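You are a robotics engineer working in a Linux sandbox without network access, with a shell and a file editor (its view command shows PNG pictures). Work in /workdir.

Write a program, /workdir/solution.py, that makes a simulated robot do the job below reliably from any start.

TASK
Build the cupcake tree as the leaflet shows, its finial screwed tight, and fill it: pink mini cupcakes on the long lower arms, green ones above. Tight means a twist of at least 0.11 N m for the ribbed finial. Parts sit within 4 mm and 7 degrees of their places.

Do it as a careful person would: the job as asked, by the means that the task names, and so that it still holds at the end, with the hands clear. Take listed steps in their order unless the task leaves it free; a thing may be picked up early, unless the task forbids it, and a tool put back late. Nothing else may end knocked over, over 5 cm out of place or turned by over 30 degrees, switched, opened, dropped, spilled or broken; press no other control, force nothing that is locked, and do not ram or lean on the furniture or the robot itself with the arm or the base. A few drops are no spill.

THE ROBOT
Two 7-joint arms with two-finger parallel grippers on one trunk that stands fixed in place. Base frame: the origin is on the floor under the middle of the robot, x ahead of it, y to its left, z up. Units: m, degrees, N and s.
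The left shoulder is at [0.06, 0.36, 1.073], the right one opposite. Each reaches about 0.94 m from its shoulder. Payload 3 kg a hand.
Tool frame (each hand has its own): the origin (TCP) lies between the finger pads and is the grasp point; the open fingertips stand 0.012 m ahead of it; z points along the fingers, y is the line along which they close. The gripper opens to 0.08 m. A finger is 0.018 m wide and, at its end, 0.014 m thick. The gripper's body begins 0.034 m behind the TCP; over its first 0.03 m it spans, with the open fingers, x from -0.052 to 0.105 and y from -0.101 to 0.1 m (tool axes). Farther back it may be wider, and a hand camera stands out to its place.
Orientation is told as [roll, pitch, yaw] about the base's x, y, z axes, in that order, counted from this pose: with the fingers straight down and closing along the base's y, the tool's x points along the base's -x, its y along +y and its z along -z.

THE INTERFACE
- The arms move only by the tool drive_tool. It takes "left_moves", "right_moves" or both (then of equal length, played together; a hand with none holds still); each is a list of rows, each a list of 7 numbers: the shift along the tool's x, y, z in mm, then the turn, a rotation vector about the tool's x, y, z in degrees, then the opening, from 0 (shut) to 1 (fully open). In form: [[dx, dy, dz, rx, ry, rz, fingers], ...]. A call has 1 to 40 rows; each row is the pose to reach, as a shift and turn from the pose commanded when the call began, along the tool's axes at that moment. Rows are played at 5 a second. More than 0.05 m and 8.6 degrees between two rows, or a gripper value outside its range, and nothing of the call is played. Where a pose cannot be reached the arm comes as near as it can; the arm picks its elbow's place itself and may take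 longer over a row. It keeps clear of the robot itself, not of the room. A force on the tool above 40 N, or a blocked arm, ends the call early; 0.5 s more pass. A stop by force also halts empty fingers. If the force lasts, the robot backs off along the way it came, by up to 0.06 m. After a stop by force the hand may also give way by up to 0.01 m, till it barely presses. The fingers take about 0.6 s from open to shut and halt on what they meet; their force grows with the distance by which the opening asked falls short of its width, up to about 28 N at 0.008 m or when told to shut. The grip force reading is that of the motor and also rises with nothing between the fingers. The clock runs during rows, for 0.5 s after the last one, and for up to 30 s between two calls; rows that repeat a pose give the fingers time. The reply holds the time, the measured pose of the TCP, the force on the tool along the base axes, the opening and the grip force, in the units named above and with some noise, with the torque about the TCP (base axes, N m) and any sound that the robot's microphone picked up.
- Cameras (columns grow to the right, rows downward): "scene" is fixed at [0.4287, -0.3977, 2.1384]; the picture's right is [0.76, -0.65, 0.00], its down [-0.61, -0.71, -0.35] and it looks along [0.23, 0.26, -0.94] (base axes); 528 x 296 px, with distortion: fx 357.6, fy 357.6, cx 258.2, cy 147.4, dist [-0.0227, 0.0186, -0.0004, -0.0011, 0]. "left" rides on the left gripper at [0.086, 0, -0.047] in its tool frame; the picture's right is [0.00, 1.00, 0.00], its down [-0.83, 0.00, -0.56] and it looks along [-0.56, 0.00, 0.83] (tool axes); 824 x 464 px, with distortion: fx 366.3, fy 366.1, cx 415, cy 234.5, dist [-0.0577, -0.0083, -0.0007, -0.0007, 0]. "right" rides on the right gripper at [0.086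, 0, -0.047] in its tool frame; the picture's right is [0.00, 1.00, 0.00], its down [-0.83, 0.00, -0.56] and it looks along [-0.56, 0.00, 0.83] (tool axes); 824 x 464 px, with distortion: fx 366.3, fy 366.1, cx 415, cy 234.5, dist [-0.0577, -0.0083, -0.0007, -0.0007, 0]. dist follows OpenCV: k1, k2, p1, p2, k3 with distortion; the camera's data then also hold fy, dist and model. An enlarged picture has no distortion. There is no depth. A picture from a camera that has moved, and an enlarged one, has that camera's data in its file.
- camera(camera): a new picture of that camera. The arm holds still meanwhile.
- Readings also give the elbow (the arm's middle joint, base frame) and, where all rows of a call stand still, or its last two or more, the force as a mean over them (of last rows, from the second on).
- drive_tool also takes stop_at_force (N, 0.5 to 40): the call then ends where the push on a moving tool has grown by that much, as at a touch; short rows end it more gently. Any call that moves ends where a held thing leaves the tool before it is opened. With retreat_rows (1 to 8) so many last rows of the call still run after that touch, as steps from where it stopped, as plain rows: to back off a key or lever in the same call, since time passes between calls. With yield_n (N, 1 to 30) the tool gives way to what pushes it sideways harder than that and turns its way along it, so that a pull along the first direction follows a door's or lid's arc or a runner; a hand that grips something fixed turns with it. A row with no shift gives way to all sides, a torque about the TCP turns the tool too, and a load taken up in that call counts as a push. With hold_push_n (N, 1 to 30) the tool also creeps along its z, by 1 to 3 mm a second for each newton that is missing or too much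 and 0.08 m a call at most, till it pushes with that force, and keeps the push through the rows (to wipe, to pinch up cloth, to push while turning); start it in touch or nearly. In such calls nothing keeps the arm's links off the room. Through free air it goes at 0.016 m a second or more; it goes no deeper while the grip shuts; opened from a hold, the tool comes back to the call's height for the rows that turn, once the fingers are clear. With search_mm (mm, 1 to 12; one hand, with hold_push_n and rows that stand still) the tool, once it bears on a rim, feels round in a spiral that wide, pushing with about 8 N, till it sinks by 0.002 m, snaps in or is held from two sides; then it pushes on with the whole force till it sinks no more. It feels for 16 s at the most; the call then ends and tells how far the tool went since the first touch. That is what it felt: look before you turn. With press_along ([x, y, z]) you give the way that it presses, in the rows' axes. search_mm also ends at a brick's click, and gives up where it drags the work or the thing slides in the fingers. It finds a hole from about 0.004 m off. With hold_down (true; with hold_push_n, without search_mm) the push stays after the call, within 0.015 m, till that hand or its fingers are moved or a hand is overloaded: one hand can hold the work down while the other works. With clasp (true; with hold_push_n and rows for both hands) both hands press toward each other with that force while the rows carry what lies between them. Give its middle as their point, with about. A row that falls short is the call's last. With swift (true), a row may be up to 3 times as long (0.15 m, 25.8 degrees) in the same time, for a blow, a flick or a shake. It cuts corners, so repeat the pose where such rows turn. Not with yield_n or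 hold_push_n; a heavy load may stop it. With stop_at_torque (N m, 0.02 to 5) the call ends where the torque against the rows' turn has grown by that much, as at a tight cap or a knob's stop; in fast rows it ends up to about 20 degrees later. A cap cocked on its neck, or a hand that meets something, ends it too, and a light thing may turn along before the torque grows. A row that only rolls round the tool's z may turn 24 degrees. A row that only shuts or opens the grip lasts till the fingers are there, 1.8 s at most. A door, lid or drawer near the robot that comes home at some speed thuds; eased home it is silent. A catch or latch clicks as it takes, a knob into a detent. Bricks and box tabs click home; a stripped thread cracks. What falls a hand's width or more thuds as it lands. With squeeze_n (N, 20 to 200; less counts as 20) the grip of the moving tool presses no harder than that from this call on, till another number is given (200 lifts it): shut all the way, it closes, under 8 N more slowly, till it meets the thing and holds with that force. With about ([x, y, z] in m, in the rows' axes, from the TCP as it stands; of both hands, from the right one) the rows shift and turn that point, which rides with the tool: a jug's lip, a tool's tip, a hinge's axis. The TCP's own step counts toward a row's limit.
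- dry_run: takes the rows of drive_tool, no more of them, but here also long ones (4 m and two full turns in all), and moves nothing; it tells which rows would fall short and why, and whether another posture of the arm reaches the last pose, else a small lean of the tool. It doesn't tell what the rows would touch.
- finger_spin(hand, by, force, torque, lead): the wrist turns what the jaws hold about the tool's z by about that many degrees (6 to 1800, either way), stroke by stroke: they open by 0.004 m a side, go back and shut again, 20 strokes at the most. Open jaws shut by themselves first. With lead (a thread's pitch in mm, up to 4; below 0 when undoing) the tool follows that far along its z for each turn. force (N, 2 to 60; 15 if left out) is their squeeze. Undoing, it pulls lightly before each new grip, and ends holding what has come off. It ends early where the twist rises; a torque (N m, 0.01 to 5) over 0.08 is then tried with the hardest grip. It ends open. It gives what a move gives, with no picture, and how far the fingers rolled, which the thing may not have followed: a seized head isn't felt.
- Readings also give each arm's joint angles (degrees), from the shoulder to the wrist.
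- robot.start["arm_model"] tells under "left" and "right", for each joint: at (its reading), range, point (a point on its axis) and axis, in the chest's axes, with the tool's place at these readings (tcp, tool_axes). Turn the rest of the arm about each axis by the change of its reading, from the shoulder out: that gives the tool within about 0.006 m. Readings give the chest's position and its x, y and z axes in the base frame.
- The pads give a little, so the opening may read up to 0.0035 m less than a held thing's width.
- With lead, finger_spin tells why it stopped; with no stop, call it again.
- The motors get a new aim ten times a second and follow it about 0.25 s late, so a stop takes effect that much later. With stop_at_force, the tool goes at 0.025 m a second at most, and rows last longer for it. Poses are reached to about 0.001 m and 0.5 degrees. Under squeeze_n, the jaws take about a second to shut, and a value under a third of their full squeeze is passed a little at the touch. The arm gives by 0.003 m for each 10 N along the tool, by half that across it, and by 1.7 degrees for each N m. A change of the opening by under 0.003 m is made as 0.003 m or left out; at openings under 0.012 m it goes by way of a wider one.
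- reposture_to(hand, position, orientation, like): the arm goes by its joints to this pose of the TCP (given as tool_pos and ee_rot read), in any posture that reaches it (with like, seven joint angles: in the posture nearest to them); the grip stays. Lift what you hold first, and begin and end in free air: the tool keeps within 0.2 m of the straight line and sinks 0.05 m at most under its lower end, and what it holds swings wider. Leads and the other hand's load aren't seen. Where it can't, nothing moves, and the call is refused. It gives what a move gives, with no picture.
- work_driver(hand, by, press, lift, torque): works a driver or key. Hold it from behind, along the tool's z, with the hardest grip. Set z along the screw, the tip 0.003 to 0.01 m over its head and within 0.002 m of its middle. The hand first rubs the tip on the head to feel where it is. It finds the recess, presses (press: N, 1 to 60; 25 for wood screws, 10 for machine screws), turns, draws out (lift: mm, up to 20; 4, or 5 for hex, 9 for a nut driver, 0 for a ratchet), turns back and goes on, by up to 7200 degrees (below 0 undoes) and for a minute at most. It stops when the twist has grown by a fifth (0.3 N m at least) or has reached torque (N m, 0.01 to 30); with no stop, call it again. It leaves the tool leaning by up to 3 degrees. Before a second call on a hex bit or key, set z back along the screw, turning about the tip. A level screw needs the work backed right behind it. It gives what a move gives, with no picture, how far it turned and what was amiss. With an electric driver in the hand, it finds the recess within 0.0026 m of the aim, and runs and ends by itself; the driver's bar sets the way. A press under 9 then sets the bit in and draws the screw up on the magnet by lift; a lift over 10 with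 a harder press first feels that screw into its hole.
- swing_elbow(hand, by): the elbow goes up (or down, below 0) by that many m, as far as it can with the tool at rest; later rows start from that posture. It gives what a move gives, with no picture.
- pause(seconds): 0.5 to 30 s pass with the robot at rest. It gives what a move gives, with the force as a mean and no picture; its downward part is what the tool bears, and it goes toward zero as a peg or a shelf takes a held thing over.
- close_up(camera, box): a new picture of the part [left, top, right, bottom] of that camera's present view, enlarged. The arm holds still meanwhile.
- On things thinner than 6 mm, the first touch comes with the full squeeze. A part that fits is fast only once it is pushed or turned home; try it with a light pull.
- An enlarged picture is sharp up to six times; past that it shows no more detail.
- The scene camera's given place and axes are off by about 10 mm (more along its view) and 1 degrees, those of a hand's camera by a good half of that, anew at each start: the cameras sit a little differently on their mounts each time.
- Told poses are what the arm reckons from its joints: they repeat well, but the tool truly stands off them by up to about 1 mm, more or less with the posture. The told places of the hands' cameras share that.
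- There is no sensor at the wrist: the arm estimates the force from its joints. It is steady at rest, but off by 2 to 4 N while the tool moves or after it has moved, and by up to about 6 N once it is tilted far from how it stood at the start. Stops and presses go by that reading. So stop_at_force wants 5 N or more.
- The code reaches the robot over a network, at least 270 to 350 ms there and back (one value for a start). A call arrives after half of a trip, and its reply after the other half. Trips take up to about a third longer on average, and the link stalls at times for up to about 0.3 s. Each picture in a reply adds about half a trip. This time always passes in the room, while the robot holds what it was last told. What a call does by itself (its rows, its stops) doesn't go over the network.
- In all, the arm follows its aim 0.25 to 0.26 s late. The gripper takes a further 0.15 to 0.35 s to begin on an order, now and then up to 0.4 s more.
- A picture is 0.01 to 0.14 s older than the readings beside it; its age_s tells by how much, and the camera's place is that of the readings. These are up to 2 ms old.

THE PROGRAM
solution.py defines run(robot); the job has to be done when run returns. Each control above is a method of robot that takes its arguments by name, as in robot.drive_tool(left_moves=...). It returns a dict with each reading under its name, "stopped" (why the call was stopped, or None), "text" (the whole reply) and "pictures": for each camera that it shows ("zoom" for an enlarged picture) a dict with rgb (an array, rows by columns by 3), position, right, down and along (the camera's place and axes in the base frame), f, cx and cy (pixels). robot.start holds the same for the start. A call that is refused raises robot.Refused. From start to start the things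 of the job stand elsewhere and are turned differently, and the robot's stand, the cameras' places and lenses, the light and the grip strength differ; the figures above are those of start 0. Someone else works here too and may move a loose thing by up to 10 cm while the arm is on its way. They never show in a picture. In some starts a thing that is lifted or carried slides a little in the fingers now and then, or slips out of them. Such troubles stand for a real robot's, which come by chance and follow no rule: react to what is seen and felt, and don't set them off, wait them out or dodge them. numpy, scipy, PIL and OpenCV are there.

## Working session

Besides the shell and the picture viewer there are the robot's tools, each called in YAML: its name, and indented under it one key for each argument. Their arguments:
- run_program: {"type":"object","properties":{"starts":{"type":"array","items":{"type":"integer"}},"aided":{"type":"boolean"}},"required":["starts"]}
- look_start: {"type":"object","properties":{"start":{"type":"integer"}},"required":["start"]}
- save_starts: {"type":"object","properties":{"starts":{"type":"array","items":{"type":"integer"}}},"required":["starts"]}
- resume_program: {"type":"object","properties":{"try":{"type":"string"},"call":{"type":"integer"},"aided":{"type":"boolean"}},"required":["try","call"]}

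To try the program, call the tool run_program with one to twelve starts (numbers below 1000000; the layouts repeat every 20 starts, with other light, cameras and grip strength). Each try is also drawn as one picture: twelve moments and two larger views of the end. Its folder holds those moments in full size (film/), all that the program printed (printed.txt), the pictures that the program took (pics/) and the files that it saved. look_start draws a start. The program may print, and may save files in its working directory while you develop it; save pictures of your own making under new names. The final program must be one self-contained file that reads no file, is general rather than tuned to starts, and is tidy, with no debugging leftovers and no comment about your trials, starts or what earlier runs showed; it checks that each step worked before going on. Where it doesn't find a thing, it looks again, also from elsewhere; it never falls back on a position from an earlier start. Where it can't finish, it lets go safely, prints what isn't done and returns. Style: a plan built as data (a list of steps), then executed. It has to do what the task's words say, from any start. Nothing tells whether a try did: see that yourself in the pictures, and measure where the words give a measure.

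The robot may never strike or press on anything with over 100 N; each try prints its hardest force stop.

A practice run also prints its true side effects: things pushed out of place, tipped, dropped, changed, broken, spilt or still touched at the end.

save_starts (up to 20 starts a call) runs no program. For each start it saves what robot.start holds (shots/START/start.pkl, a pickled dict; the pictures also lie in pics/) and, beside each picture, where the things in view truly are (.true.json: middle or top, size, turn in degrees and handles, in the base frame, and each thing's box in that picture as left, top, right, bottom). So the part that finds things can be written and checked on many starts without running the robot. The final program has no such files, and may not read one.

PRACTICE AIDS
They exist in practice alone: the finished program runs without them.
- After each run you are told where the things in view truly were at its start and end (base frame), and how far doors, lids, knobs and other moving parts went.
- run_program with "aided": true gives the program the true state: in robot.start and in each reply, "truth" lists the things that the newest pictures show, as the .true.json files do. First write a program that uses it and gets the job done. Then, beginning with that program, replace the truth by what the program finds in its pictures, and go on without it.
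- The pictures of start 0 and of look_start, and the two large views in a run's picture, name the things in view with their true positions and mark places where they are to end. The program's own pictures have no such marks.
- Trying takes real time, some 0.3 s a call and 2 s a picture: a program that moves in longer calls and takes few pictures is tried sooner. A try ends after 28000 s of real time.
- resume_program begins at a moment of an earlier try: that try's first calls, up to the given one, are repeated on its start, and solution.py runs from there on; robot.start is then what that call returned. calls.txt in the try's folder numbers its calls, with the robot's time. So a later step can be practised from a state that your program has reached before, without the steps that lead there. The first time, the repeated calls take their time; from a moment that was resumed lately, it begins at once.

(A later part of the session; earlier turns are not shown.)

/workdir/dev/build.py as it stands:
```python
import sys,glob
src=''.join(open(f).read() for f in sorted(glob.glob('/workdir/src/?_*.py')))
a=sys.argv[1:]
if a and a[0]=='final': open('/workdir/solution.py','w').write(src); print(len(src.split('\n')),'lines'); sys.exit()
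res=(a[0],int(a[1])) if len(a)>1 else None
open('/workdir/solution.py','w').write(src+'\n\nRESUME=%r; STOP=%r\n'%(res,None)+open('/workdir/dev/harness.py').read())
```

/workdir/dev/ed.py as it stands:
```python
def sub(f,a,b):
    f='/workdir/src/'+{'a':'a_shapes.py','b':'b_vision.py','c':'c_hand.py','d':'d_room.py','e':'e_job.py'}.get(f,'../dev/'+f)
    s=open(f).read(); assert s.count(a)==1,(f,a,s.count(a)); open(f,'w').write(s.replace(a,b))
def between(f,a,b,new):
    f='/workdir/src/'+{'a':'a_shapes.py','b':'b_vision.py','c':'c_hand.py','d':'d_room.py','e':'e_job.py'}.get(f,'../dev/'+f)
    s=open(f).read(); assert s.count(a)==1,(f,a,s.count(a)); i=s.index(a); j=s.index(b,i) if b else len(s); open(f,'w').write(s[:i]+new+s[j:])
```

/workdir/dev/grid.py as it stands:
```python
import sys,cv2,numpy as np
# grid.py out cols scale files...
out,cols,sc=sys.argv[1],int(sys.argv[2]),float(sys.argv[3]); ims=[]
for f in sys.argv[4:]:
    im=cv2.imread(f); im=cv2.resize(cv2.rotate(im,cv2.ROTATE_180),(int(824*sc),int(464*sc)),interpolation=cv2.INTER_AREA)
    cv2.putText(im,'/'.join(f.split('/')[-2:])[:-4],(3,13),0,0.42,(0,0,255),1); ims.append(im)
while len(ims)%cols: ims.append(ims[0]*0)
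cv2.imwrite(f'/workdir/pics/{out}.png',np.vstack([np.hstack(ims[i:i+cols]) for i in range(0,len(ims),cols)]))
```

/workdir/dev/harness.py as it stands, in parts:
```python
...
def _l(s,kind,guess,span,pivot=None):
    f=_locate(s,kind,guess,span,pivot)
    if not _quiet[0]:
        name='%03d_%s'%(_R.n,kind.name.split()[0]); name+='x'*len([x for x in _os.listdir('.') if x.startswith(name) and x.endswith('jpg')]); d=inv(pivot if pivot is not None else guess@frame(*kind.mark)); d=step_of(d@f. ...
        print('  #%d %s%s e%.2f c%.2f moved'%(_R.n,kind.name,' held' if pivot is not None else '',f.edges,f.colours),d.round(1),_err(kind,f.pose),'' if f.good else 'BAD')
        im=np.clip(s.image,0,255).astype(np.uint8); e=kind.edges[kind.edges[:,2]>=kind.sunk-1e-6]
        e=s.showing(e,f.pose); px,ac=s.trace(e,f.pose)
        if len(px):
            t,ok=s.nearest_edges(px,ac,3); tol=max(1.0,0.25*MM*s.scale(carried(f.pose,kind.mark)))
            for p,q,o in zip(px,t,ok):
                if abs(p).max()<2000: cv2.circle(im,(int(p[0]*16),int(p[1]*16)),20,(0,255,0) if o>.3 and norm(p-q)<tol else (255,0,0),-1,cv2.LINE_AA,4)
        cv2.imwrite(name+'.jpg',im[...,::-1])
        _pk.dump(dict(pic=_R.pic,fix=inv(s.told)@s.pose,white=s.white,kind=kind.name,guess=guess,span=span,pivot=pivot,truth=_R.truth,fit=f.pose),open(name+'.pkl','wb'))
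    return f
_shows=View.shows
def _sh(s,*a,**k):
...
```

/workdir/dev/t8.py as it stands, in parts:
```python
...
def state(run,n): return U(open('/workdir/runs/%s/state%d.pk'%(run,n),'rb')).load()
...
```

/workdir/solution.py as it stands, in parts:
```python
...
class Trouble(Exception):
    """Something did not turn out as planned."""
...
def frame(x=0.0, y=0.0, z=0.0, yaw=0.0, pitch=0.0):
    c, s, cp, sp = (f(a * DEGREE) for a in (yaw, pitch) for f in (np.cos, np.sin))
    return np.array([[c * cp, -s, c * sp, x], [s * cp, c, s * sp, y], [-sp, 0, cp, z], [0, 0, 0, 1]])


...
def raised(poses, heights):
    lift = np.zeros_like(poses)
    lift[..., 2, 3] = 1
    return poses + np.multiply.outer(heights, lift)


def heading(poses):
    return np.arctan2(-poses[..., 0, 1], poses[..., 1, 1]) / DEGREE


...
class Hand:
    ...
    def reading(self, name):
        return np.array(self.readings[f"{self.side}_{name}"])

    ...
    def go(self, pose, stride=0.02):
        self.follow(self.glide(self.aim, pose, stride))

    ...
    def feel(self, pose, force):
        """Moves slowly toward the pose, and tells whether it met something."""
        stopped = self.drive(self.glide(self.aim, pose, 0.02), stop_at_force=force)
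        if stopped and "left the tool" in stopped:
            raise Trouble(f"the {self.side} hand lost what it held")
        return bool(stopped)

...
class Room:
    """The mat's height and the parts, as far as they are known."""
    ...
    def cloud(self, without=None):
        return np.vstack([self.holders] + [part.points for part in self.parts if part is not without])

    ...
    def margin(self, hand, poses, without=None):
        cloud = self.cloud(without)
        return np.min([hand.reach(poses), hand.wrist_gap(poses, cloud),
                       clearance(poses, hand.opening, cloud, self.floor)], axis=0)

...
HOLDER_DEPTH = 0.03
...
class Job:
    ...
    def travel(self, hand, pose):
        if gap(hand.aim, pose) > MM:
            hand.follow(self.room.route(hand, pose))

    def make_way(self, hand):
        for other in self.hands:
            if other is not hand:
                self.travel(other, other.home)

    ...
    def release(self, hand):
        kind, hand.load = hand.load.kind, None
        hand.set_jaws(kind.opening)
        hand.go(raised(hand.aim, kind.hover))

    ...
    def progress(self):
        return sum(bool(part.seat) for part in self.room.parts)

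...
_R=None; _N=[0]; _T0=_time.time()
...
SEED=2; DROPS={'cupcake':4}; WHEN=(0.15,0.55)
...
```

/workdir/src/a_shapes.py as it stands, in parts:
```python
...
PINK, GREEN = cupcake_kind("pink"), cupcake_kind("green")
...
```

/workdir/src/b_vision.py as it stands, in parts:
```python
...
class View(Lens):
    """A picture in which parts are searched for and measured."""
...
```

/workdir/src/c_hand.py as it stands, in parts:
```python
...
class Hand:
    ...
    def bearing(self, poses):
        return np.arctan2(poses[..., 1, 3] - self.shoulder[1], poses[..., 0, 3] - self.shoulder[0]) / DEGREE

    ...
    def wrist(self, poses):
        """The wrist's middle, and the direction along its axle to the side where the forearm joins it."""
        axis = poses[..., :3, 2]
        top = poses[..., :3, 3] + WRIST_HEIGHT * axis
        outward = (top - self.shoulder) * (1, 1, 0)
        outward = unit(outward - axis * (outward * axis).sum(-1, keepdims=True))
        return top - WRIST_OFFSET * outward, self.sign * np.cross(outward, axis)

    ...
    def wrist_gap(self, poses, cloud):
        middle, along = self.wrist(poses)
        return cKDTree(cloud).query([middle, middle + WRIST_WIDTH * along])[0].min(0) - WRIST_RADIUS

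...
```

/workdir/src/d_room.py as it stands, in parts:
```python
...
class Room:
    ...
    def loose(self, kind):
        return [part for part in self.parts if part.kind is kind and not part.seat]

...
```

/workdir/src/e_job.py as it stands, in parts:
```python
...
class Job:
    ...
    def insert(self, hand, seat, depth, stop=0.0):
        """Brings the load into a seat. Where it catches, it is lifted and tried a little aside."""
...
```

```bash
cd /workdir; cat > dev/tip.py <<'EOF'

# fault injection: the part that was just picked is laid on its side somewhere
_g=np.random.default_rng(SEED); _carry=Job.carry
def _c(job,h,seat,depth,stop):
    part=h.load; name=part.kind.name.split()[-1]
    if DROPS.get(name,0)>0 and part.pose[2,3]<.8 and not getattr(job,'tipped',0)==job.progress() and depth!=HOLDER_DEPTH:
        DROPS[name]-=1; job.tipped=job.progress()
        low=Room(job.room.floor-.03,job.room.parts); low.holders=job.room.holders
        for _ in range(400):
            spot=np.r_[_g.uniform((.62,-.46),(.88,-.15)),job.room.floor+.03]
            pose=frame(*spot,_g.uniform(-180,180),52)
            if cKDTree(job.room.cloud(part)[:,:2]).query(spot[:2])[0]>.03 and low.margin(h,raised(pose,np.array([0,.055])),part).min()>.004: break
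        job.travel(h,raised(pose,.055)); h.go(pose); job.release(h)
        print('Note tipped #%d'%_R.n,name,(spot*1000).round(),round(heading(pose))); raise Trouble('injected')
    _carry(job,h,seat,depth,stop)
Job.carry=_c
EOF
python3 dev/build.py 024_start17 342; (echo "SEED=1; DROPS={'cupcake':4}"; cat dev/tip.py) >> solution.py
```

```text
(no output)
```

resume_program:
  try: "024_start17"
  call: 342
  aided: true

```text
start 17: the program ran to its end; ended at 1333 s after 260 calls; force stops 1, the hardest at 40 N; side effects: none; picture: runs/032_start17/film.png
truly, at the start (base frame, m): cupcake tree foot middle [0.795, -0.05, 0.77], turned -60.0 degrees; six-sided post middle [0.855, -0.21, 0.858], turned -90.0 degrees; arm hub middle [0.655, -0.19, 0.79], turned -90.0 degrees; long cup arm middle [0.71, 0.322, 0.778], turned 0.0 degrees; pink mini cupcake middle [0.655, -0.272, 0.774], turned -90.0 degrees; long cup arm middle [0.71, 0.214, 0.778], turned 0.0 degrees; pink mini cupcake middle [0.655, -0.347, 0.774], turned -90.0 degrees; long cup arm middle [0.71, 0.106, 0.778], turned 0.0 degrees; pink mini cupcake middle [0.655, -0.422, 0.774], turned -90.0 degrees; arm hub middle [0.743, -0.19, 0.79], turned -90.0 degrees; short cup arm middle [0.69, 0.268, 0.778], turned 0.0 degrees; green mini cupcake middle [0.73, -0.272, 0.774], turned -90.0 degrees; short cup arm middle [0.69, 0.16, 0.778], turned 0.0 degrees; green mini cupcake middle [0.73, -0.347, 0.774], turned -90.0 degrees; short cup arm middle [0.69, 0.052, 0.778], turned 0.0 degrees; green mini cupcake middle [0.73, -0.422, 0.774], turned -90.0 degrees
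truly, at the end (base frame, m): cupcake tree foot middle [0.751, -0.05, 0.77], turned -45.0 degrees; six-sided post middle [0.751, -0.05, 0.866], turned -106.0 degrees; arm hub middle [0.751, -0.05, 0.836], turned -47.0 degrees; long cup arm middle [0.677, -0.068, 0.873], turned -167.0 degrees; pink mini cupcake middle [0.828, -0.131, 0.91], turned -82.0 degrees; long cup arm middle [0.772, 0.023, 0.873], turned 73.0 degrees; pink mini cupcake middle [0.643, -0.076, 0.911], turned -67.0 degrees; long cup arm middle [0.803, -0.105, 0.873], turned -47.0 degrees; pink mini cupcake middle [0.783, 0.056, 0.911], turned -165.0 degrees; arm hub middle [0.751, -0.05, 0.916], turned -106.0 degrees; short cup arm middle [0.712, -0.01, 0.954], turned 134.0 degrees; green mini cupcake middle [0.73, -0.272, 0.774], turned -90.0 degrees; short cup arm middle [0.735, -0.104, 0.954], turned -106.0 degrees; green mini cupcake middle [0.821, -0.033, 0.991], turned -62.0 degrees; short cup arm middle [0.805, -0.037, 0.954], turned 14.0 degrees; green mini cupcake middle [0.653, -0.298, 0.77], turned -79.0 degrees
Setback: the right hand did not get where it should: stopped in row 3 (right hand): the force on the tool passed its limit at 40 N (the readings are from after the stop); the commanded pose is now the
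Note tipped #433 cupcake [ 692. -410.  780.] 169
Setback: injected
Note tipped #479 cupcake [ 630. -296.  780.] -15
Setback: injected
Note stand_up #510 green cupcake [ 663. -296.  763.] tilt 94 heading -18
Setback: no hand has room to stand up the green cupcake
Note stand_up #541 green cupcake [ 665. -297.  763.] tilt 89 heading -20
Setback: no hand has room to stand up the green cupcake
Setback: a green cupcake is not to be found
Setback: a green cupcake is not to be found
Not done: green cupcakes
calls 602 time 1333.0 cpu 81 wall 852
```

```bash
cd /workdir; sed -n 1,200p runs/032_start17/log.txt | cut -c1-210 | grep -v "feel 6 N False" | head -150
```

```text
== pink cupcakes call 342 t 0
  #345 truth new: [('cupcake tree foot', [0.751, -0.05, 0.77], -45.0, 0), ('pink mini cupcake', [0.655, -0.347, 0.774], -90.0, 0), ('green mini cupcake', [0.73, -0.272, 0.774], -90.0, 0), ('green mini cupcake',
  #345 long arm e0.91 c1.00 moved [-0.3 -3.   0.1 -0.6  0.4 -2. ] err [ 0.91 -0.06  0.49] yaw 0.4 (true tilt 1) 
  pick left pink cupcake [641.19 -76.08 885.95] yaw 3 lean 0
  #347 pink cupcake e0.70 c1.00 moved [-0.8  0.3  0.4  0.1  0.2  0.8] err [-0.46  0.3  -0.34] yaw -1.9 (true tilt 1) 
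  #352 drive_tool F [-2.0, -0.3, 1.3] w 0.043 stopped in row 1 (left hand): the held thing left the tool; the commanded pose is now the measured one
  #352 pinch 55.9>45.5:45.8(0.0) 45.8>43.5:43.0(0.8)S
  holds w 0.0430 f 0.5 J [-103.  -55.  119.   78.   48.   74.   19.]
  #354 pink cupcake held e0.92 c1.00 moved [-0.3  0.7 -1.1 -0.  -2.5  0. ] err [-0.67 -0.25 -0.98] yaw -1.9 (true tilt 1) 
  #356 pink cupcake held e0.87 c1.00 moved [-0.2  0.7 -0.5  0.1 -0.1 -0. ] err [ 0.2   0.66 -0.41] yaw -1.7 (true tilt 1) 
  #361 pink cupcake e0.79 c1.00 moved [-0.2  0.1  0.7  0.1 -0.2  0.3] err [-0.14  1.21 -0.35] yaw -1.3 (true tilt 1) 
== pink cupcakes call 360 t 867
  #364 long arm e0.94 c1.00 moved [-0.1 -0.  -0.   0.1  0.   0. ] err [-0.4   0.43 -0.09] yaw 0.2 (true tilt 1) 
  pick right pink cupcake [ 654.29 -349.15  748.77] yaw 5 lean 0
  #366 pink cupcake e0.74 c1.00 moved [ 0.4 -2.3  1.1 -0.  -0.4  0.4] err [-0.7   0.18  0.13] yaw 0.3 (true tilt 0) 
  #373 drive_tool F [0.4, 0.7, 2.0] w 0.0426 stopped in row 1 (right hand): the held thing left the tool; the commanded pose is now the measured one
  #373 pinch 56.1>45.5:45.3(0.2) 45.3>43.0:42.6(1.0)S
  holds w 0.0426 f 0.6 J [  0.  29.   1. 117.  -1.  34.  -4.]
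  #375 pink cupcake held e0.95 c0.74 moved [-0.3 -0.3 -1.1 -0.1 -2.9  0. ] err [-1.22  0.5  -1.11] yaw 0.3 (true tilt 0) 
  #378 drive_tool F [-0.5, -1.2, -0.7] w 0.0426 stops so far: 1, the hardest at 40 N | stopped in row 3 (right hand): the force on the tool passed its limit a
Setback: the right hand did not get where it should: stopped in row 3 (right hand): the force on the tool passed its limit at 40 N (the readings are from after the stop); the commanded pose is now the measured 
  #384 holds_load True
  #387 pink cupcake held e0.92 c0.74 moved [-0.3 -0.3 -1.3 -0.1 -2.8  0. ] err [-0.85  0.18 -1.64] yaw 0.1 (true tilt 0) 
  survey floor 0.7497 17 [('pin', 654, -347, 750, 170), ('gre', 727, -422, 751, -180), ('gre', 728, -347, 751, -157), ('gre', 731, -274, 749, 2)]
== pink cupcakes call 394 t 933
  #398 long arm e0.94 c1.00 moved [ 0.2  0.   0.2  0.   0.  -0. ] err [-0.6   0.37  0.14] yaw 0.2 (true tilt 1) 
  pick right pink cupcake [ 654.16 -346.8   749.83] yaw 5 lean 0
  #400 pink cupcake e0.76 c1.00 moved [ 1.3  0.2  0.  -0.  -0.   0.1] err [-1.04  0.24  0.15] yaw 0.4 (true tilt 0) 
  #405 pinch 55.9>45.5:46.0(0.1) 46.0>43.7:43.2(0.6)
  holds w 0.0430 f 0.1 J [ 21.  30. -20. 117.  17.  36. -15.]
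  #407 pink cupcake held e0.77 c0.74 moved [-0.3 -0.3 -1.  -0.1 -3.  -0. ] err [-1.39  0.2  -0.76] yaw 0.4 (true tilt 0) 
  #409 pink cupcake held e0.74 c0.74 moved [-0.2 -0.2 -0.9 -0.1 -2.9 -0. ] err [-1.84 -0.11 -0.89] yaw 0.3 (true tilt 2) 
  #416 pink cupcake e0.78 c1.00 moved [-0.6  0.1  0.8  0.1 -0.2  0.2] err [-0.82 -0.03 -0.65] yaw 0.5 (true tilt 1) 
== green cupcakes call 415 t 968
  #418 short arm e0.89 c1.00 moved [-0.6 -1.4  0.  -0.2 -0.  -0.2] err [ 0.43  0.63 -0.72] yaw 1.6 (true tilt 1) 
  pick right green cupcake [ 727.14 -421.52  750.89] yaw 175 lean 15
  #421 green cupcake e0.72 c1.00 moved [ 2.4  0.5 -0.4  0.1 -0.1  0.1] err [-0.39  0.34  0.78] yaw 0.3 (true tilt 0) 
  #427 pinch 56.1>45.5:45.3(0.1) 45.3>43.0:42.3(0.8)
  holds w 0.0423 f 0.3 J [  -7.   36.    2.  110.   -1.   18. -180.]
  #429 green cupcake held e0.84 c0.74 moved [-0.1  0.2 -1.3  0.  -0.3 -0. ] err [ 0.75  1.14 -0.38] yaw 0.2 (true tilt 0) 
Note tipped #433 cupcake [ 692. -410.  780.] 169
Setback: injected
  #436 truth new: [('green mini cupcake', [0.71, -0.415, 0.774], -97.0, 0)]
  survey floor 0.7497 17 [('gre', 728, -347, 751, -157), ('gre', 731, -274, 749, 2), ('gre', 708, -415, 749, -22)]
== green cupcakes call 437 t 1012
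  #441 short arm e0.92 c1.00 moved [ 0.1  0.1  0.2  0.  -0.  -0.8] err [ 0.5   0.92 -0.57] yaw 0.8 (true tilt 1) 
  pick right green cupcake [ 727.83 -346.64  750.5 ] yaw 173 lean 15
  #444 green cupcake e0.79 c1.00 moved [ 2.1  0.6 -0.1  0.  -0.3 -0.7] err [0.02 0.46 0.7 ] yaw 2.0 (true tilt 0) 
  #451 pinch 55.9>45.5:46.0(0.1) 46.0>43.7:43.0(0.6)
  holds w 0.0430 f 0.5 J [ -53.   63.   62.  104.  -81.   49. -125.]
  #453 green cupcake held e0.77 c0.74 moved [-0.2  0.4 -1.2 -0.  -2.1 -0. ] err [ 0.94  1.11 -1.26] yaw 2.0 (true tilt 0) 
  #455 green cupcake held e0.70 c0.73 moved [-0.2  0.4 -0.6 -0.1 -0.5 -0. ] err [ 0.54  1.51 -0.71] yaw 1.5 (true tilt 1) 
  #462 green cupcake e0.71 c1.00 moved [ 0.  -0.3  0.9 -0.1 -0.   0.1] err [-0.19  0.43  0.27] yaw 0.9 (true tilt 1) 
== green cupcakes call 461 t 1056
  #464 short arm e0.83 c1.00 moved [-0.3 -2.5  0.   0.1  0.2 -1.4] err [-0.61  0.8  -0.45] yaw -0.4 (true tilt 1) 
  pick right green cupcake [ 708.02 -415.25  748.95] yaw 38 lean 0
  #466 green cupcake e0.73 c1.00 moved [-1.8  0.4  1.  -0.2 -0.3 -1.4] err [-0.54  0.83  0.27] yaw -0.9 (true tilt 0) 
  #473 drive_tool F [-0.8, 0.0, 1.4] w 0.0423 stops so far: 1, the hardest at 40 N | stopped in row 1 (right hand): the held thing left the tool; the comman
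  #473 pinch 56.1>45.5:45.1(0.0) 45.1>42.8:42.3(0.8)S
  holds w 0.0423 f 1.1 J [-50.  54.  54. 100. -53.  55. -11.]
  #475 green cupcake held e0.84 c0.74 moved [-0.3  0.8 -1.4 -0.1 -2.4  0. ] err [-0.98  1.09 -1.73] yaw -2.0 (true tilt 0) 
Note tipped #479 cupcake [ 630. -296.  780.] -15
Setback: injected
  #481 truth new: [('green mini cupcake', [0.653, -0.298, 0.77], -79.0, 107)]
  survey floor 0.7497 16 [('gre', 731, -274, 749, 2)]
  #498 green cupcake e0.31 c0.03 moved [ 6.2  1.1 -0.4 -0.2  0.3 -0.2] err [-125.18   37.76   -0.64] yaw 1.1 (true tilt 1) BAD
  #498 green cupcake e0.36 c0.03 moved [ 6.7  0.9 -1.5 -0.1  0.8  3.9] err [-125.45   38.27   -1.74] yaw 0.2 (true tilt 1) BAD
  #498 green cupcake e0.81 c0.03 moved [  1.9  -0.3 -11.4  -0.3   0.9   1. ] err [-121.27   35.75  -11.6 ] yaw 2.3 (true tilt 1) BAD
  #498 green cupcake e0.48 c0.03 moved [ 14.1   0.4  14.9 -13.3  -6.3   1.7] err [-124.97   38.5    -9.88] yaw -0.6 (true tilt 1) BAD
  #498 green cupcake e0.36 c0.03 moved [ -0.   -7.4 -12.6   8.4  -2.2   0.5] err [-95.21  34.97  -3.86] yaw -1.6 (true tilt 1) BAD
  #498 green cupcake e0.34 c0.03 moved [14.1 -3.1  6.8 20.3 -0.9  0.4] err [-119.71   37.64  -12.1 ] yaw 1.9 (true tilt 1) BAD
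  #498 green cupcake e0.36 c0.03 moved [ 10.   -6.9  12.6  15.3 -14.5  -2.2] err [-127.28   37.05   -6.48] yaw 1.4 (true tilt 1) BAD
  #498 green cupcake e0.37 c0.03 moved [ 0.5 -5.5  1.1 16.6 -8.3 -1. ] err [-122.72   45.89   -0.53] yaw 0.4 (true tilt 1) BAD
  #498 green cupcake e0.42 c0.03 moved [  5.6  -3.3  13.2 -12.2 -14.3  -1.7] err [-122.71   31.02   -2.08] yaw 1.8 (true tilt 1) BAD
  #498 green cupcake e0.41 c0.03 moved [13.6  0.3 13.5 -0.5  7.7 -0.4] err [-116.45   30.82   -9.81] yaw 1.7 (true tilt 1) BAD
  #498 green cupcake e0.53 c0.03 moved [ 4.9 -2.9  9.3  7.   7.2 -1.4] err [-122.33   31.79   -2.66] yaw -0.8 (true tilt 1) BAD
  #498 green cupcake e0.31 c0.03 moved [ 7.8  4.3  9.9  6.4 -0.2 -3.1] err [-121.3    38.36   -5.23] yaw -0.7 (true tilt 1) BAD
  #498 green cupcake e0.33 c0.03 moved [  6.3   2.6  18.1   7.7 -18.9  -1.1] err [-116.63   41.2    -1.46] yaw -1.1 (true tilt 1) BAD
  #498 green cupcake e0.45 c0.03 moved [ 18.8   3.8  13.9 -21.8 -13.9  -1.7] err [-122.08   41.74  -14.61] yaw 0.8 (true tilt 1) BAD
  #498 green cupcake e0.48 c0.03 moved [ 18.8   0.3  13.3  -6.3 -22.7  -2.6] err [-122.06   40.17  -14.77] yaw 0.7 (true tilt 1) BAD
  #500 green cupcake e0.42 c0.03 moved [ 4.4  1.7 -0.2  0.   0.   0.6] err [-124.42   36.04   -0.48] yaw 1.9 (true tilt 1) BAD
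  #500 green cupcake e0.44 c0.03 moved [ 4.6  3.6 -0.8 -0.   0.1  0.8] err [-125.94   34.83   -1.06] yaw 2.1 (true tilt 1) BAD
  #500 green cupcake e0.61 c0.03 moved [ 3.1  1.7 -8.7 -3.   8.9  4.1] err [-123.55   35.28   -8.91] yaw 0.6 (true tilt 1) BAD
  #500 green cupcake e0.39 c0.03 moved [-5.8 -3.8 -2.7 -4.3 -1.6  0.2] err [-106.38   25.44    4.37] yaw 0.5 (true tilt 1) BAD
  #500 green cupcake e0.35 c0.03 moved [-0.7  3.4 -9.5  4.7  1.1  1. ] err [-100.82   25.31   -2.42] yaw 2.1 (true tilt 1) BAD
  #500 green cupcake e0.59 c0.03 moved [15.8 -2.1 13.6 11.7 -9.3 -2. ] err [-126.23   34.93  -11.82] yaw -0.3 (true tilt 1) BAD
  #500 green cupcake e0.32 c0.03 moved [ -6.3 -11.3 -12.9   7.5   2.    0.1] err [-109.6    60.39    2.07] yaw -0.9 (true tilt 1) BAD
  #500 green cupcake e0.34 c0.03 moved [ 0.9  3.1 -5.6  0.2  9.2 -0.2] err [-112.67   49.58   -2.93] yaw 1.1 (true tilt 1) BAD
  #500 green cupcake e0.30 c0.03 moved [ 1.8  3.  -4.9  8.   8.   0.1] err [-121.26   50.42   -3.61] yaw -1.6 (true tilt 1) BAD
  #500 green cupcake e0.37 c0.03 moved [  6.   -3.   10.3 -12.2  -4.6  -0.5] err [-122.33   32.3    -3.34] yaw -2.3 (true tilt 1) BAD
  #500 green cupcake e0.46 c0.03 moved [ 8.2 -0.9 12.8  9.2  6.5 -0. ] err [-117.7    32.58   -4.86] yaw 2.3 (true tilt 1) BAD
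  #500 green cupcake e0.49 c0.03 moved [ 9.6  1.3 14.6  1.3  0.6  0. ] err [-115.7    36.7    -5.65] yaw 0.1 (true tilt 1) BAD
  #500 green cupcake e0.37 c0.03 moved [  4.3   1.1  14.7  18.4 -24.6  -1. ] err [-118.36   37.34   -0.4 ] yaw -0.4 (true tilt 1) BAD
  #500 green cupcake e0.36 c0.03 moved [ 1.7  2.3 -5.3  0.9  0.1 -0.1] err [-126.76   19.09   -3.55] yaw 0.4 (true tilt 1) BAD
  #500 green cupcake e0.52 c0.03 moved [ 16.8   3.1  11.7 -22.1 -21.8   0.3] err [-124.25   37.35  -13.28] yaw 1.2 (true tilt 1) BAD
  #503 green cupcake e0.41 c0.03 moved [ 2.3 -2.9 -0.1  0.   0.2  0.8] err [-94.39 -86.64  -0.66] yaw 1.4 (true tilt 1) BAD
  #503 green cupcake e0.42 c0.03 moved [ 3.8 -5.2 -1.2  0.   0.   0.2] err [-97.03 -87.42  -1.84] yaw 0.8 (true tilt 1) BAD
  #503 green cupcake e0.56 c0.03 moved [ 3.7 -3.8 -6.8  2.7  5.6 -1.8] err [-95.72 -88.07  -7.36] yaw -1.3 (true tilt 1) BAD
  #503 green cupcake e0.47 c0.03 moved [  2.    8.4 -16.7  18.8   0.    3.3] err [-75.32 -61.76  -7.28] yaw -1.7 (true tilt 1) BAD
  #503 green cupcake e0.48 c0.03 moved [ -6.2  14.9 -14.1   6.4   4.6   0.7] err [-82.84 -55.8    1.3 ] yaw -0.5 (true tilt 1) BAD
  #503 green cupcake e0.35 c0.03 moved [ -7.8  -2.2 -10.3  -5.4   6.9  -0.2] err [-108.97  -69.84    3.85] yaw 0.9 (true tilt 1) BAD
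  #503 green cupcake e0.42 c0.03 moved [  9.5  -0.4  12.7 -10.    5.1  -0.8] err [-88.16 -86.75  -6.43] yaw 0.1 (true tilt 1) BAD
  #503 green cupcake e0.47 c0.03 moved [ 9.4 -0.2 14.  12.8 -1.5 -1.1] err [-86.78 -84.75  -5.9 ] yaw -2.0 (true tilt 1) BAD
  #503 green cupcake e0.47 c0.03 moved [14.5  0.4 13.5  5.4  6.1  3.2] err [-87.43 -81.63 -11.01] yaw 1.1 (true tilt 1) BAD
  #503 green cupcake e0.38 c0.03 moved [-2.5  0.7 11.8  7.  -3.1  0. ] err [-91.9  -86.32   4.88] yaw -1.1 (true tilt 1) BAD
  #503 green cupcake e0.32 c0.03 moved [ 10.2   1.9   4.3 -21.5 -15.8   1.2] err [-91.75 -90.72  -9.29] yaw 0.8 (true tilt 1) BAD
  #503 green cupcake e0.43 c0.03 moved [ 2.6  0.1  5.3 -8.1  7.9  0.3] err [-87.07 -89.89  -1.87] yaw -1.4 (true tilt 1) BAD
  #503 green cupcake e0.33 c0.03 moved [ 1.9  5.7 -9.2 -5.5 -6.   0.2] err [-73.32 -96.67  -5.07] yaw 0.8 (true tilt 1) BAD
  #503 green cupcake e0.41 c0.03 moved [ -2.3 -13.6   4.2  -6.5  -1.8   0.7] err [-86.08 -70.4    2.64] yaw 2.1 (true tilt 1) BAD
  #503 green cupcake e0.48 c0.03 moved [  5.7  -6.1 -22.7  -8.    5.4  -0.9] err [-72.04 -59.09 -12.52] yaw -1.8 (true tilt 1) BAD
  #505 green cupcake e0.42 c0.03 moved [ 3.8 -3.7 -0.5  0.   0.1 -0.3] err [-95.54 -87.93  -1.06] yaw 0.3 (true tilt 1) BAD
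  #505 green cupcake e0.44 c0.03 moved [ 5.8 -3.3 -0.4 -0.1  0.5 -1.8] err [-95.73 -89.87  -1.02] yaw -1.2 (true tilt 1) BAD
  #505 green cupcake e0.84 c0.03 moved [  1.2  -0.9 -11.8  -0.    1.2  -3.8] err [-92.17 -86.43 -12.32] yaw 1.8 (true tilt 1) BAD
  #505 green cupcake e0.31 c0.03 moved [-3.3 12.1  2.7 15.4  2.1  0.2] err [-76.63 -79.28   3.16] yaw 0.8 (true tilt 1) BAD
  #505 green cupcake e0.45 c0.03 moved [ -3.2  17.1   5.1  18.  -13.3  -1. ] err [-76.26 -73.95   3.73] yaw -1.4 (true tilt 1) BAD
  #505 green cupcake e0.27 c0.03 moved [ 4.2 -4.2  3.9 12.1 -6.   0.1] err [-98.82 -83.49  -3.71] yaw -0.8 (true tilt 1) BAD
  #505 green cupcake e0.34 c0.03 moved [  5.   -3.8  15.9 -15.7 -18.3   0.3] err [-87.4  -90.49  -1.07] yaw -0.1 (true tilt 1) BAD
  #505 green cupcake e0.41 c0.03 moved [ 3.9 -4.5 13.6 -4.7  4.   1.2] err [-87.58 -89.33  -0.77] yaw 0.4 (true tilt 1) BAD
  #505 green cupcake e0.47 c0.03 moved [ 4.   0.8 10.5  0.8 -3.1 -0.2] err [-91.93 -85.27  -1.73] yaw -0.2 (true tilt 1) BAD
  #505 green cupcake e0.37 c0.03 moved [14.2 -0.2 13.7  8.6  6.5 -0.2] err [-89.25 -80.43 -10.67] yaw 2.2 (true tilt 1) BAD
  #505 green cupcake e0.40 c0.03 moved [  8.8   2.4  14.7  19.2 -16.5  -0.1] err [-94.35 -81.44  -5.14] yaw -2.0 (true tilt 1) BAD
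  #505 green cupcake e0.35 c0.03 moved [ -3.4  -1.3 -12.7   0.1 -11.    0.3] err [ -72.82 -102.65   -0.99] yaw 0.7 (true tilt 1) BAD
  #505 green cupcake e0.27 c0.03 moved [ 7.6  5.4 10.4 -7.6 -7.5 -0.6] err [-92.85 -90.62  -5.19] yaw -2.4 (true tilt 1) BAD
  #505 green cupcake e0.42 c0.03 moved [-3.3 13.1 -1.5  5.  -9.1  0.6] err [-74.16 -94.93   2.04] yaw 1.1 (true tilt 1) BAD
  #505 green cupcake e0.43 c0.03 moved [-3.   4.5 -7.  -1.2 -0.8 -0.9] err [-73.91 -75.47   0.2 ] yaw 1.5 (true tilt 1) BAD
  find_fallen [(array([ 662., -298.,  758.]), np.float64(34.0))]
  #507 green cupcake e0.21 c0.03 moved [ 0.4 -2.8  0.1 -0.5 -0.1 -0.1] err [  7.85  -2.68 -12.25] yaw 0.9 (true tilt 107) BAD
  #507 green cupcake e0.17 c0.03 moved [-8.8  1.1  0.9  0.1  0.   0.5] err [ 5.37  5.17 -6.55] yaw 1.1 (true tilt 107) BAD
  #507 green cupcake e0.23 c0.03 moved [-4.  -0.9 -0.8  0.2  4.1 -0.3] err [ 11.09  -2.83 -12.9 ] yaw 0.4 (true tilt 107) BAD
  #507 green cupcake e0.25 c0.03 moved [ 4.1 -3.9 -2.4 17.5 -5.  -0.8] err [  2.41   1.04 -16.93] yaw -1.2 (true tilt 107) BAD
  #507 green cupcake e0.34 c0.07 moved [ 0.9  4.4 16.3  3.   5.7 -0.2] err [19.65 -1.65 -8.68] yaw -2.3 (true tilt 107) BAD
  #507 green cupcake e0.26 c0.03 moved [ 0.9  7.9 18.7 12.2  8.3  1.1] err [18.52  4.48 -8.13] yaw -1.0 (true tilt 107) BAD
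  #507 green cupcake e0.26 c0.03 moved [-7.3 13.3 21.4 -0.3 13.7 -0.3] err [9.57 9.16 0.49] yaw 0.9 (true tilt 107) BAD
  #507 green cupcake e0.30 c0.03 moved [14.3  7.8 -0.8  0.  -9.9  0. ] err [  5.03 -11.52 -26.25] yaw 0.7 (true tilt 107) BAD
  #507 green cupcake e0.11 c0.03 moved [ 3.3  2.5  5.6 -4.3 -2.2  0.1] err [ 13.69 -10.89 -13.96] yaw -0.2 (true tilt 107) BAD
  #507 green cupcake e0.22 c0.03 moved [ 2.5  2.4 14.1 -4.   2.4 -0.1] err [ 11.04  -4.95 -10.88] yaw -0.5 (true tilt 107) BAD
  #507 green cupcake e0.22 c0.03 moved [ 7.2 -5.5  5.2  2.4 -0.1  0. ] err [ 20.46  -0.65 -17.82] yaw -1.6 (true tilt 107) BAD
  #507 green cupcake e0.32 c0.03 moved [ 5.9 -5.5  6.8 -4.8 -7.7  0.1] err [ 16.39   1.4  -16.12] yaw 0.2 (true tilt 107) BAD
  #507 green cupcake e0.24 c0.03 moved [ -0.6 -10.4   4.2  14.2  -0.5  -0.2] err [ 12.34   8.05 -10.59] yaw 2.0 (true tilt 107) BAD
  #507 green cupcake e0.25 c0.03 moved [ 1.7 -4.2  8.9 10.5  2.1 -0.1] err [ 11.03  -1.29 -11.56] yaw 0.5 (true tilt 107) BAD
  #507 green cupcake e0.16 c0.03 moved [  1.9  -6.6 -14.6   9.1  -1.6  -0.2] err [  0.96  17.31 -18.19] yaw 1.9 (true tilt 107) BAD
  #509 green cupcake e0.14 c0.35 moved [-2.4  1.4 -0.   0.   0.  -0.2] err [  8.97   2.03 -10.87] yaw 0.6 (true tilt 107) BAD
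  #509 green cupcake e0.18 c0.35 moved [-3.3  1.   0.6  0.1 -0.1 -0.8] err [ 8.42  2.1  -9.84] yaw 0.0 (true tilt 107) BAD
  #509 green cupcake e0.34 c0.39 moved [-4.8 10.6 -2.4 14.1  8.3  1. ] err [ 18.29   6.03 -14.49] yaw 0.7 (true tilt 107) BAD
  #509 green cupcake e0.27 c0.39 moved [  6.1   9.5   9.9 -15.2  13.4  -4.7] err [ 20.82   2.42 -15.54] yaw -0.0 (true tilt 107) BAD
  #509 green cupcake e0.34 c0.47 moved [ 2.2  9.3 12.6  6.4 12.6 -0.2] err [ 17.69   3.86 -10.99] yaw -0.6 (true tilt 107) BAD
  #509 green cupcake e0.37 c0.64 moved [-2.7  8.  11.3 34.9 17.6  0.7] err [10.75  2.13 -6.72] yaw 1.2 (true tilt 107) 
  #509 green cupcake e0.28 c0.07 moved [-2.2 11.2 22.5 -6.7 -1.3 -0.1] err [12.75  9.58 -3.97] yaw 2.1 (true tilt 107) BAD
  #509 green cupcake e0.13 c0.03 moved [ 12.7   8.7  24.3 -23.1  -8.7  -0.4] err [  9.49  11.85 -17.83] yaw 2.3 (true tilt 107) BAD
  #509 green cupcake e0.19 c0.03 moved [  7.   -0.   11.7 -20.9  -2.8  -0.1] err [ 14.07  -3.55 -15.79] yaw 0.7 (true tilt 107) BAD
```

```bash
cd /workdir; sed -n '/^37[4-9]/p;/^38[5-9]/p' runs/032_start17/calls.txt | cut -c1-600; python3 - <<'EOF'
import sys; sys.path.insert(0,'/workdir/dev')
from ed import *
sub('harness.py',"""    if not _quiet[0]:
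        name=""","""    if not _quiet[0]: _log(s,kind,guess,span,pivot,f)
    return f
_bf=View.best_fit
def _b(s,kind,attempts,pivot=None,**k):
    _quiet[0]+=1
    try: f=_bf(s,kind,attempts,pivot,**k)
    finally: _quiet[0]-=1
    _log(s,kind,*attempts[0],pivot,f); return f
View.best_fit=_b
def _log(s,kind,guess,span,pivot,f):
    if 1:
        name=""")
sub('harness.py',"""open(name+'.pkl','wb'))
    return f
""","""open(name+'.pkl','wb'))
""")
EOF
ls runs/032_start17/film
```

```text
374 892.9 s drive_tool
375 893.2 s close_up
376 898.7 s drive_tool
377 900.2 s drive_tool
378 901.8 s drive_tool
379 903.2 s pause
385 915.1 s drive_tool
386 919.7 s drive_tool
387 920.1 s close_up
388 921.6 s drive_tool
389 923.8 s drive_tool
00_830s.png
01_876s.png
02_924s.png
03_924s.png
04_973s.png
05_1025s.png
06_1082s.png
07_1141s.png
08_1203s.png
09_1203s.png
10_1269s.png
11_1333s.png
```

```bash
cd /workdir/dev; cat > /tmp/r.py <<'EOF'
import sys; sys.path.insert(0,'/workdir/dev')
from t8 import *
job=state('032_start17',360); h=job.hands[1]; part=job.room.loose(PINK)[0]; h.opening=.043
_g=np.random.default_rng(1)
low=Room(job.room.floor-.03,job.room.parts); low.holders=job.room.holders
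for _ in range(400):
    spot=np.r_[_g.uniform((.62,-.46),(.88,-.15)),job.room.floor+.03]
    pose=frame(*spot,_g.uniform(-180,180),52)
    if cKDTree(job.room.cloud(part)[:,:2]).query(spot[:2])[0]>.03 and low.margin(h,raised(pose,np.array([0,.055])),part).min()>.004: break
print(_,spot,heading(pose),h.bearing(pose),h.wrist(pose),h.wrist_gap(pose[None],job.room.cloud(part)))
EOF
python3 /tmp/r.py
```

```text
7 [ 0.69 -0.31  0.78] 173.06539192844593 4.553834325259293 (array([ 0.48, -0.32,  0.84]), array([-0.14,  0.94, -0.32])) [0.14]
```

```bash
cd /workdir; cat > dev/exp4.py <<'EOF'

def _run(robot):
    job=Job(robot); L,R=job.hands
    for h in job.hands: h.source=None
    R.opening=.056; job.make_way(R)
    for x,y,yaw,pitch in((.69,-.31,173,52),(.69,-.31,173,44),(.69,-.31,173,36),(.72,-.45,100,52),(.66,-.42,-90,52),(.8,-.42,173,52)):
        pose=frame(x,y,.775,yaw,pitch)
        try:
            job.travel(R,raised(pose,.075)); r=R.feel(pose,10)
        except Trouble as t: r=str(t)[:150]
        print('Not',yaw,pitch,r,'dz %.0f'%((R.pose[2,3]-.775)*1000),'F',R.reading('force'),'M',R.reading('moment'),'J',R.reading('joint angles').round(),'E',R.reading('elbow'),'W',R.wrist(R.pose)[0])
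        robot.camera(camera='scene'); R.go(raised(R.aim,.06))
EOF
python3 dev/build.py 024_start17 342; cat dev/exp4.py >> solution.py
```

```text
(no output)
```

resume_program:
  try: "024_start17"
  call: 342
  aided: true

```text
start 17: the program ran to its end; ended at 879 s after 23 calls; force stops 0; side effects: none; picture: runs/033_start17/film.png
truly, at the start (base frame, m): cupcake tree foot middle [0.795, -0.05, 0.77], turned -60.0 degrees; six-sided post middle [0.855, -0.21, 0.858], turned -90.0 degrees; arm hub middle [0.655, -0.19, 0.79], turned -90.0 degrees; long cup arm middle [0.71, 0.322, 0.778], turned 0.0 degrees; pink mini cupcake middle [0.655, -0.272, 0.774], turned -90.0 degrees; long cup arm middle [0.71, 0.214, 0.778], turned 0.0 degrees; pink mini cupcake middle [0.655, -0.347, 0.774], turned -90.0 degrees; long cup arm middle [0.71, 0.106, 0.778], turned 0.0 degrees; pink mini cupcake middle [0.655, -0.422, 0.774], turned -90.0 degrees; arm hub middle [0.743, -0.19, 0.79], turned -90.0 degrees; short cup arm middle [0.69, 0.268, 0.778], turned 0.0 degrees; green mini cupcake middle [0.73, -0.272, 0.774], turned -90.0 degrees; short cup arm middle [0.69, 0.16, 0.778], turned 0.0 degrees; green mini cupcake middle [0.73, -0.347, 0.774], turned -90.0 degrees; short cup arm middle [0.69, 0.052, 0.778], turned 0.0 degrees; green mini cupcake middle [0.73, -0.422, 0.774], turned -90.0 degrees
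truly, at the end (base frame, m): cupcake tree foot middle [0.751, -0.05, 0.77], turned -45.0 degrees; six-sided post middle [0.751, -0.05, 0.866], turned -106.0 degrees; arm hub middle [0.751, -0.05, 0.836], turned -47.0 degrees; long cup arm middle [0.677, -0.068, 0.873], turned -166.0 degrees; pink mini cupcake middle [0.828, -0.131, 0.91], turned -82.0 degrees; long cup arm middle [0.772, 0.023, 0.873], turned 73.0 degrees; pink mini cupcake middle [0.654, -0.347, 0.774], turned -90.0 degrees; long cup arm middle [0.803, -0.105, 0.873], turned -47.0 degrees; pink mini cupcake middle [0.642, -0.077, 0.911], turned -64.0 degrees; arm hub middle [0.751, -0.05, 0.916], turned -106.0 degrees; short cup arm middle [0.712, -0.01, 0.954], turned 134.0 degrees; green mini cupcake middle [0.73, -0.272, 0.774], turned -90.0 degrees; short cup arm middle [0.735, -0.104, 0.954], turned -106.0 degrees; green mini cupcake middle [0.73, -0.347, 0.774], turned -90.0 degrees; short cup arm middle [0.805, -0.037, 0.954], turned 13.0 degrees; green mini cupcake middle [0.73, -0.423, 0.774], turned -90.0 degrees
Not 173 52 True dz 12 F [-0.9 -2.8  1. ] M [-0.33 -0.22  0.53] J [  -8.   38.   12.  114. -153.   26.  -26.] E [ 0.32 -0.38  1.27] W [ 0.48 -0.32  0.85]
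Not 173 44 True dz 10 F [ 0.1 -1.6 -1.2] M [-0.33 -0.07  0.31] J [  -8.   39.   10.  110. -144.   16.  -34.] E [ 0.32 -0.38  1.27] W [ 0.48 -0.32  0.88]
Not 173 36 True dz 6 F [-1.8 -2.  -0.4] M [-0.07 -0.14  0.38] J [  -2.   41.    2.  106. -127.    5.  -49.] E [ 0.33 -0.37  1.26] W [ 0.5  -0.31  0.9 ]
Not 100 52 True dz 7 F [-0.5 -2.7 -1.7] M [-0.24 -0.22  0.17] J [ 11.  48. -11.  97. -63.  51. -47.] E [ 0.35 -0.32  1.22] W [ 0.61 -0.3   0.91]
Not -90 52 there is no free way for the right hand dz 66 F [-0.7 -2.4 -3.4] M [-0.41 -0.21 -0.02] J [ 11.  41. -10. 101. -62.  53. -51.] E [ 0.33 -0.32  1.26] W [ 0.6  -0.3   0.97]
Not 173 52 True dz 35 F [-0.6 -2.3 -1.8] M [-0.48 -0.19  0.56] J [ -19.   51.   14.   86. -153.    9.  -37.] E [ 0.35 -0.44  1.21] W [ 0.58 -0.4   0.87]
calls 365 time 879.1 cpu 1 wall 63
```

```bash
cd /workdir; python3 - <<'EOF'
import re
s=open('dev/exp4.py').read()
s=re.sub(r"for x,y,yaw,pitch in\(.*\):","for x,y,yaw,pitch in((.69,-.56,160,52),(.69,-.56,160,44),(.75,-.56,160,52),(.72,-.56,-160,52),(.72,-.56,90,50),(.72,-.56,0,40),(.72,-.56,-20,-22)):",s).replace('.775','.752').replace('raised(pose,.075)','raised(pose,.095)').replace('raised(R.aim,.06)','raised(R.aim,.09)')
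open('dev/exp4.py','w').write(s)
EOF
python3 dev/build.py 024_start17 342; cat dev/exp4.py >> solution.py
```

```text
(no output)
```

resume_program:
  try: "024_start17"
  call: 342
  aided: true

```text
start 17: the program ran to its end; ended at 889 s after 25 calls; force stops 1, the hardest at 40 N; side effects: none; picture: runs/034_start17/film.png
truly, at the start (base frame, m): cupcake tree foot middle [0.795, -0.05, 0.77], turned -60.0 degrees; six-sided post middle [0.855, -0.21, 0.858], turned -90.0 degrees; arm hub middle [0.655, -0.19, 0.79], turned -90.0 degrees; long cup arm middle [0.71, 0.322, 0.778], turned 0.0 degrees; pink mini cupcake middle [0.655, -0.272, 0.774], turned -90.0 degrees; long cup arm middle [0.71, 0.214, 0.778], turned 0.0 degrees; pink mini cupcake middle [0.655, -0.347, 0.774], turned -90.0 degrees; long cup arm middle [0.71, 0.106, 0.778], turned 0.0 degrees; pink mini cupcake middle [0.655, -0.422, 0.774], turned -90.0 degrees; arm hub middle [0.743, -0.19, 0.79], turned -90.0 degrees; short cup arm middle [0.69, 0.268, 0.778], turned 0.0 degrees; green mini cupcake middle [0.73, -0.272, 0.774], turned -90.0 degrees; short cup arm middle [0.69, 0.16, 0.778], turned 0.0 degrees; green mini cupcake middle [0.73, -0.347, 0.774], turned -90.0 degrees; short cup arm middle [0.69, 0.052, 0.778], turned 0.0 degrees; green mini cupcake middle [0.73, -0.422, 0.774], turned -90.0 degrees
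truly, at the end (base frame, m): cupcake tree foot middle [0.751, -0.05, 0.77], turned -45.0 degrees; six-sided post middle [0.751, -0.05, 0.866], turned -106.0 degrees; arm hub middle [0.751, -0.05, 0.836], turned -47.0 degrees; long cup arm middle [0.677, -0.068, 0.873], turned -167.0 degrees; pink mini cupcake middle [0.828, -0.131, 0.91], turned -82.0 degrees; long cup arm middle [0.772, 0.023, 0.873], turned 73.0 degrees; pink mini cupcake middle [0.655, -0.347, 0.774], turned -90.0 degrees; long cup arm middle [0.803, -0.105, 0.873], turned -47.0 degrees; pink mini cupcake middle [0.642, -0.077, 0.911], turned -64.0 degrees; arm hub middle [0.751, -0.05, 0.916], turned -106.0 degrees; short cup arm middle [0.712, -0.01, 0.954], turned 134.0 degrees; green mini cupcake middle [0.73, -0.272, 0.774], turned -90.0 degrees; short cup arm middle [0.735, -0.104, 0.954], turned -106.0 degrees; green mini cupcake middle [0.73, -0.347, 0.774], turned -90.0 degrees; short cup arm middle [0.805, -0.037, 0.954], turned 14.0 degrees; green mini cupcake middle [0.73, -0.422, 0.774], turned -90.0 degrees
Not 160 52 True dz 2 F [-1.3 -2.3 -1.6] M [-0.37 -0.25  0.51] J [ -46.   50.   27.  105. -163.   24.  -36.] E [ 0.29 -0.54  1.22] W [ 0.48 -0.49  0.81]
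Not 160 44 False dz 2 F [-1.4 -1.6  5.4] M [-0.2  -0.1   0.46] J [ -41.   50.   22.  101. -152.   14.  -44.] E [ 0.3  -0.53  1.22] W [ 0.49 -0.5   0.84]
Not 160 52 False dz 2 F [-2.2 -3.3  2.8] M [-0.22 -0.33  0.71] J [ -39.   56.   24.   91. -156.   19.  -42.] E [ 0.32 -0.53  1.18] W [ 0.54 -0.5   0.81]
Not -160 52 there is no free way for the right hand dz 90 F [ 0.8 -2.5 -3.2] M [-0.4  -0.17  0.3 ] J [ -39.   45.   22.   96. -147.   13.  -46.] E [ 0.3  -0.51  1.24] W [ 0.54 -0.5   0.9 ]
Not 90 50 False dz 2 F [-2.8 -2.   3.4] M [-0.22 -0.17  0.19] J [-14.  55.   8.  88. -74.  59. -45.] E [ 0.36 -0.42  1.19] W [ 0.63 -0.4   0.88]
Not 0 40 there is no free way for the right hand dz 90 F [-1.  -0.7 -1.2] M [-0.2  -0.24  0.1 ] J [-17.  44.  12.  94. -72.  62. -50.] E [ 0.33 -0.42  1.24] W [ 0.63 -0.4   0.97]
Not -20 -22 False dz 2 F [-1.2 -1.7  4.2] M [-0.12 -0.2   0.33] J [-20.  48.   2. 106. -18.   4.  18.] E [ 0.33 -0.46  1.22] W [ 0.57 -0.51  0.91]
calls 367 time 888.8 cpu 1 wall 69
```

```bash
cd /workdir; grep -n "stopped" runs/034_start17/log.txt | cut -c1-250; cd dev; python3 grid.py g1 2 1.2 $(ls ../runs/034_start17/pics/*_scene.png | tail -7 | head -2)
```

```text
1:  #345 drive_tool F [-1.3, -2.3, -1.6] w 0.0561 stops so far: 1, the hardest at 40 N | stopped in row 5 (right hand): the force on the tool passed its limit a
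```

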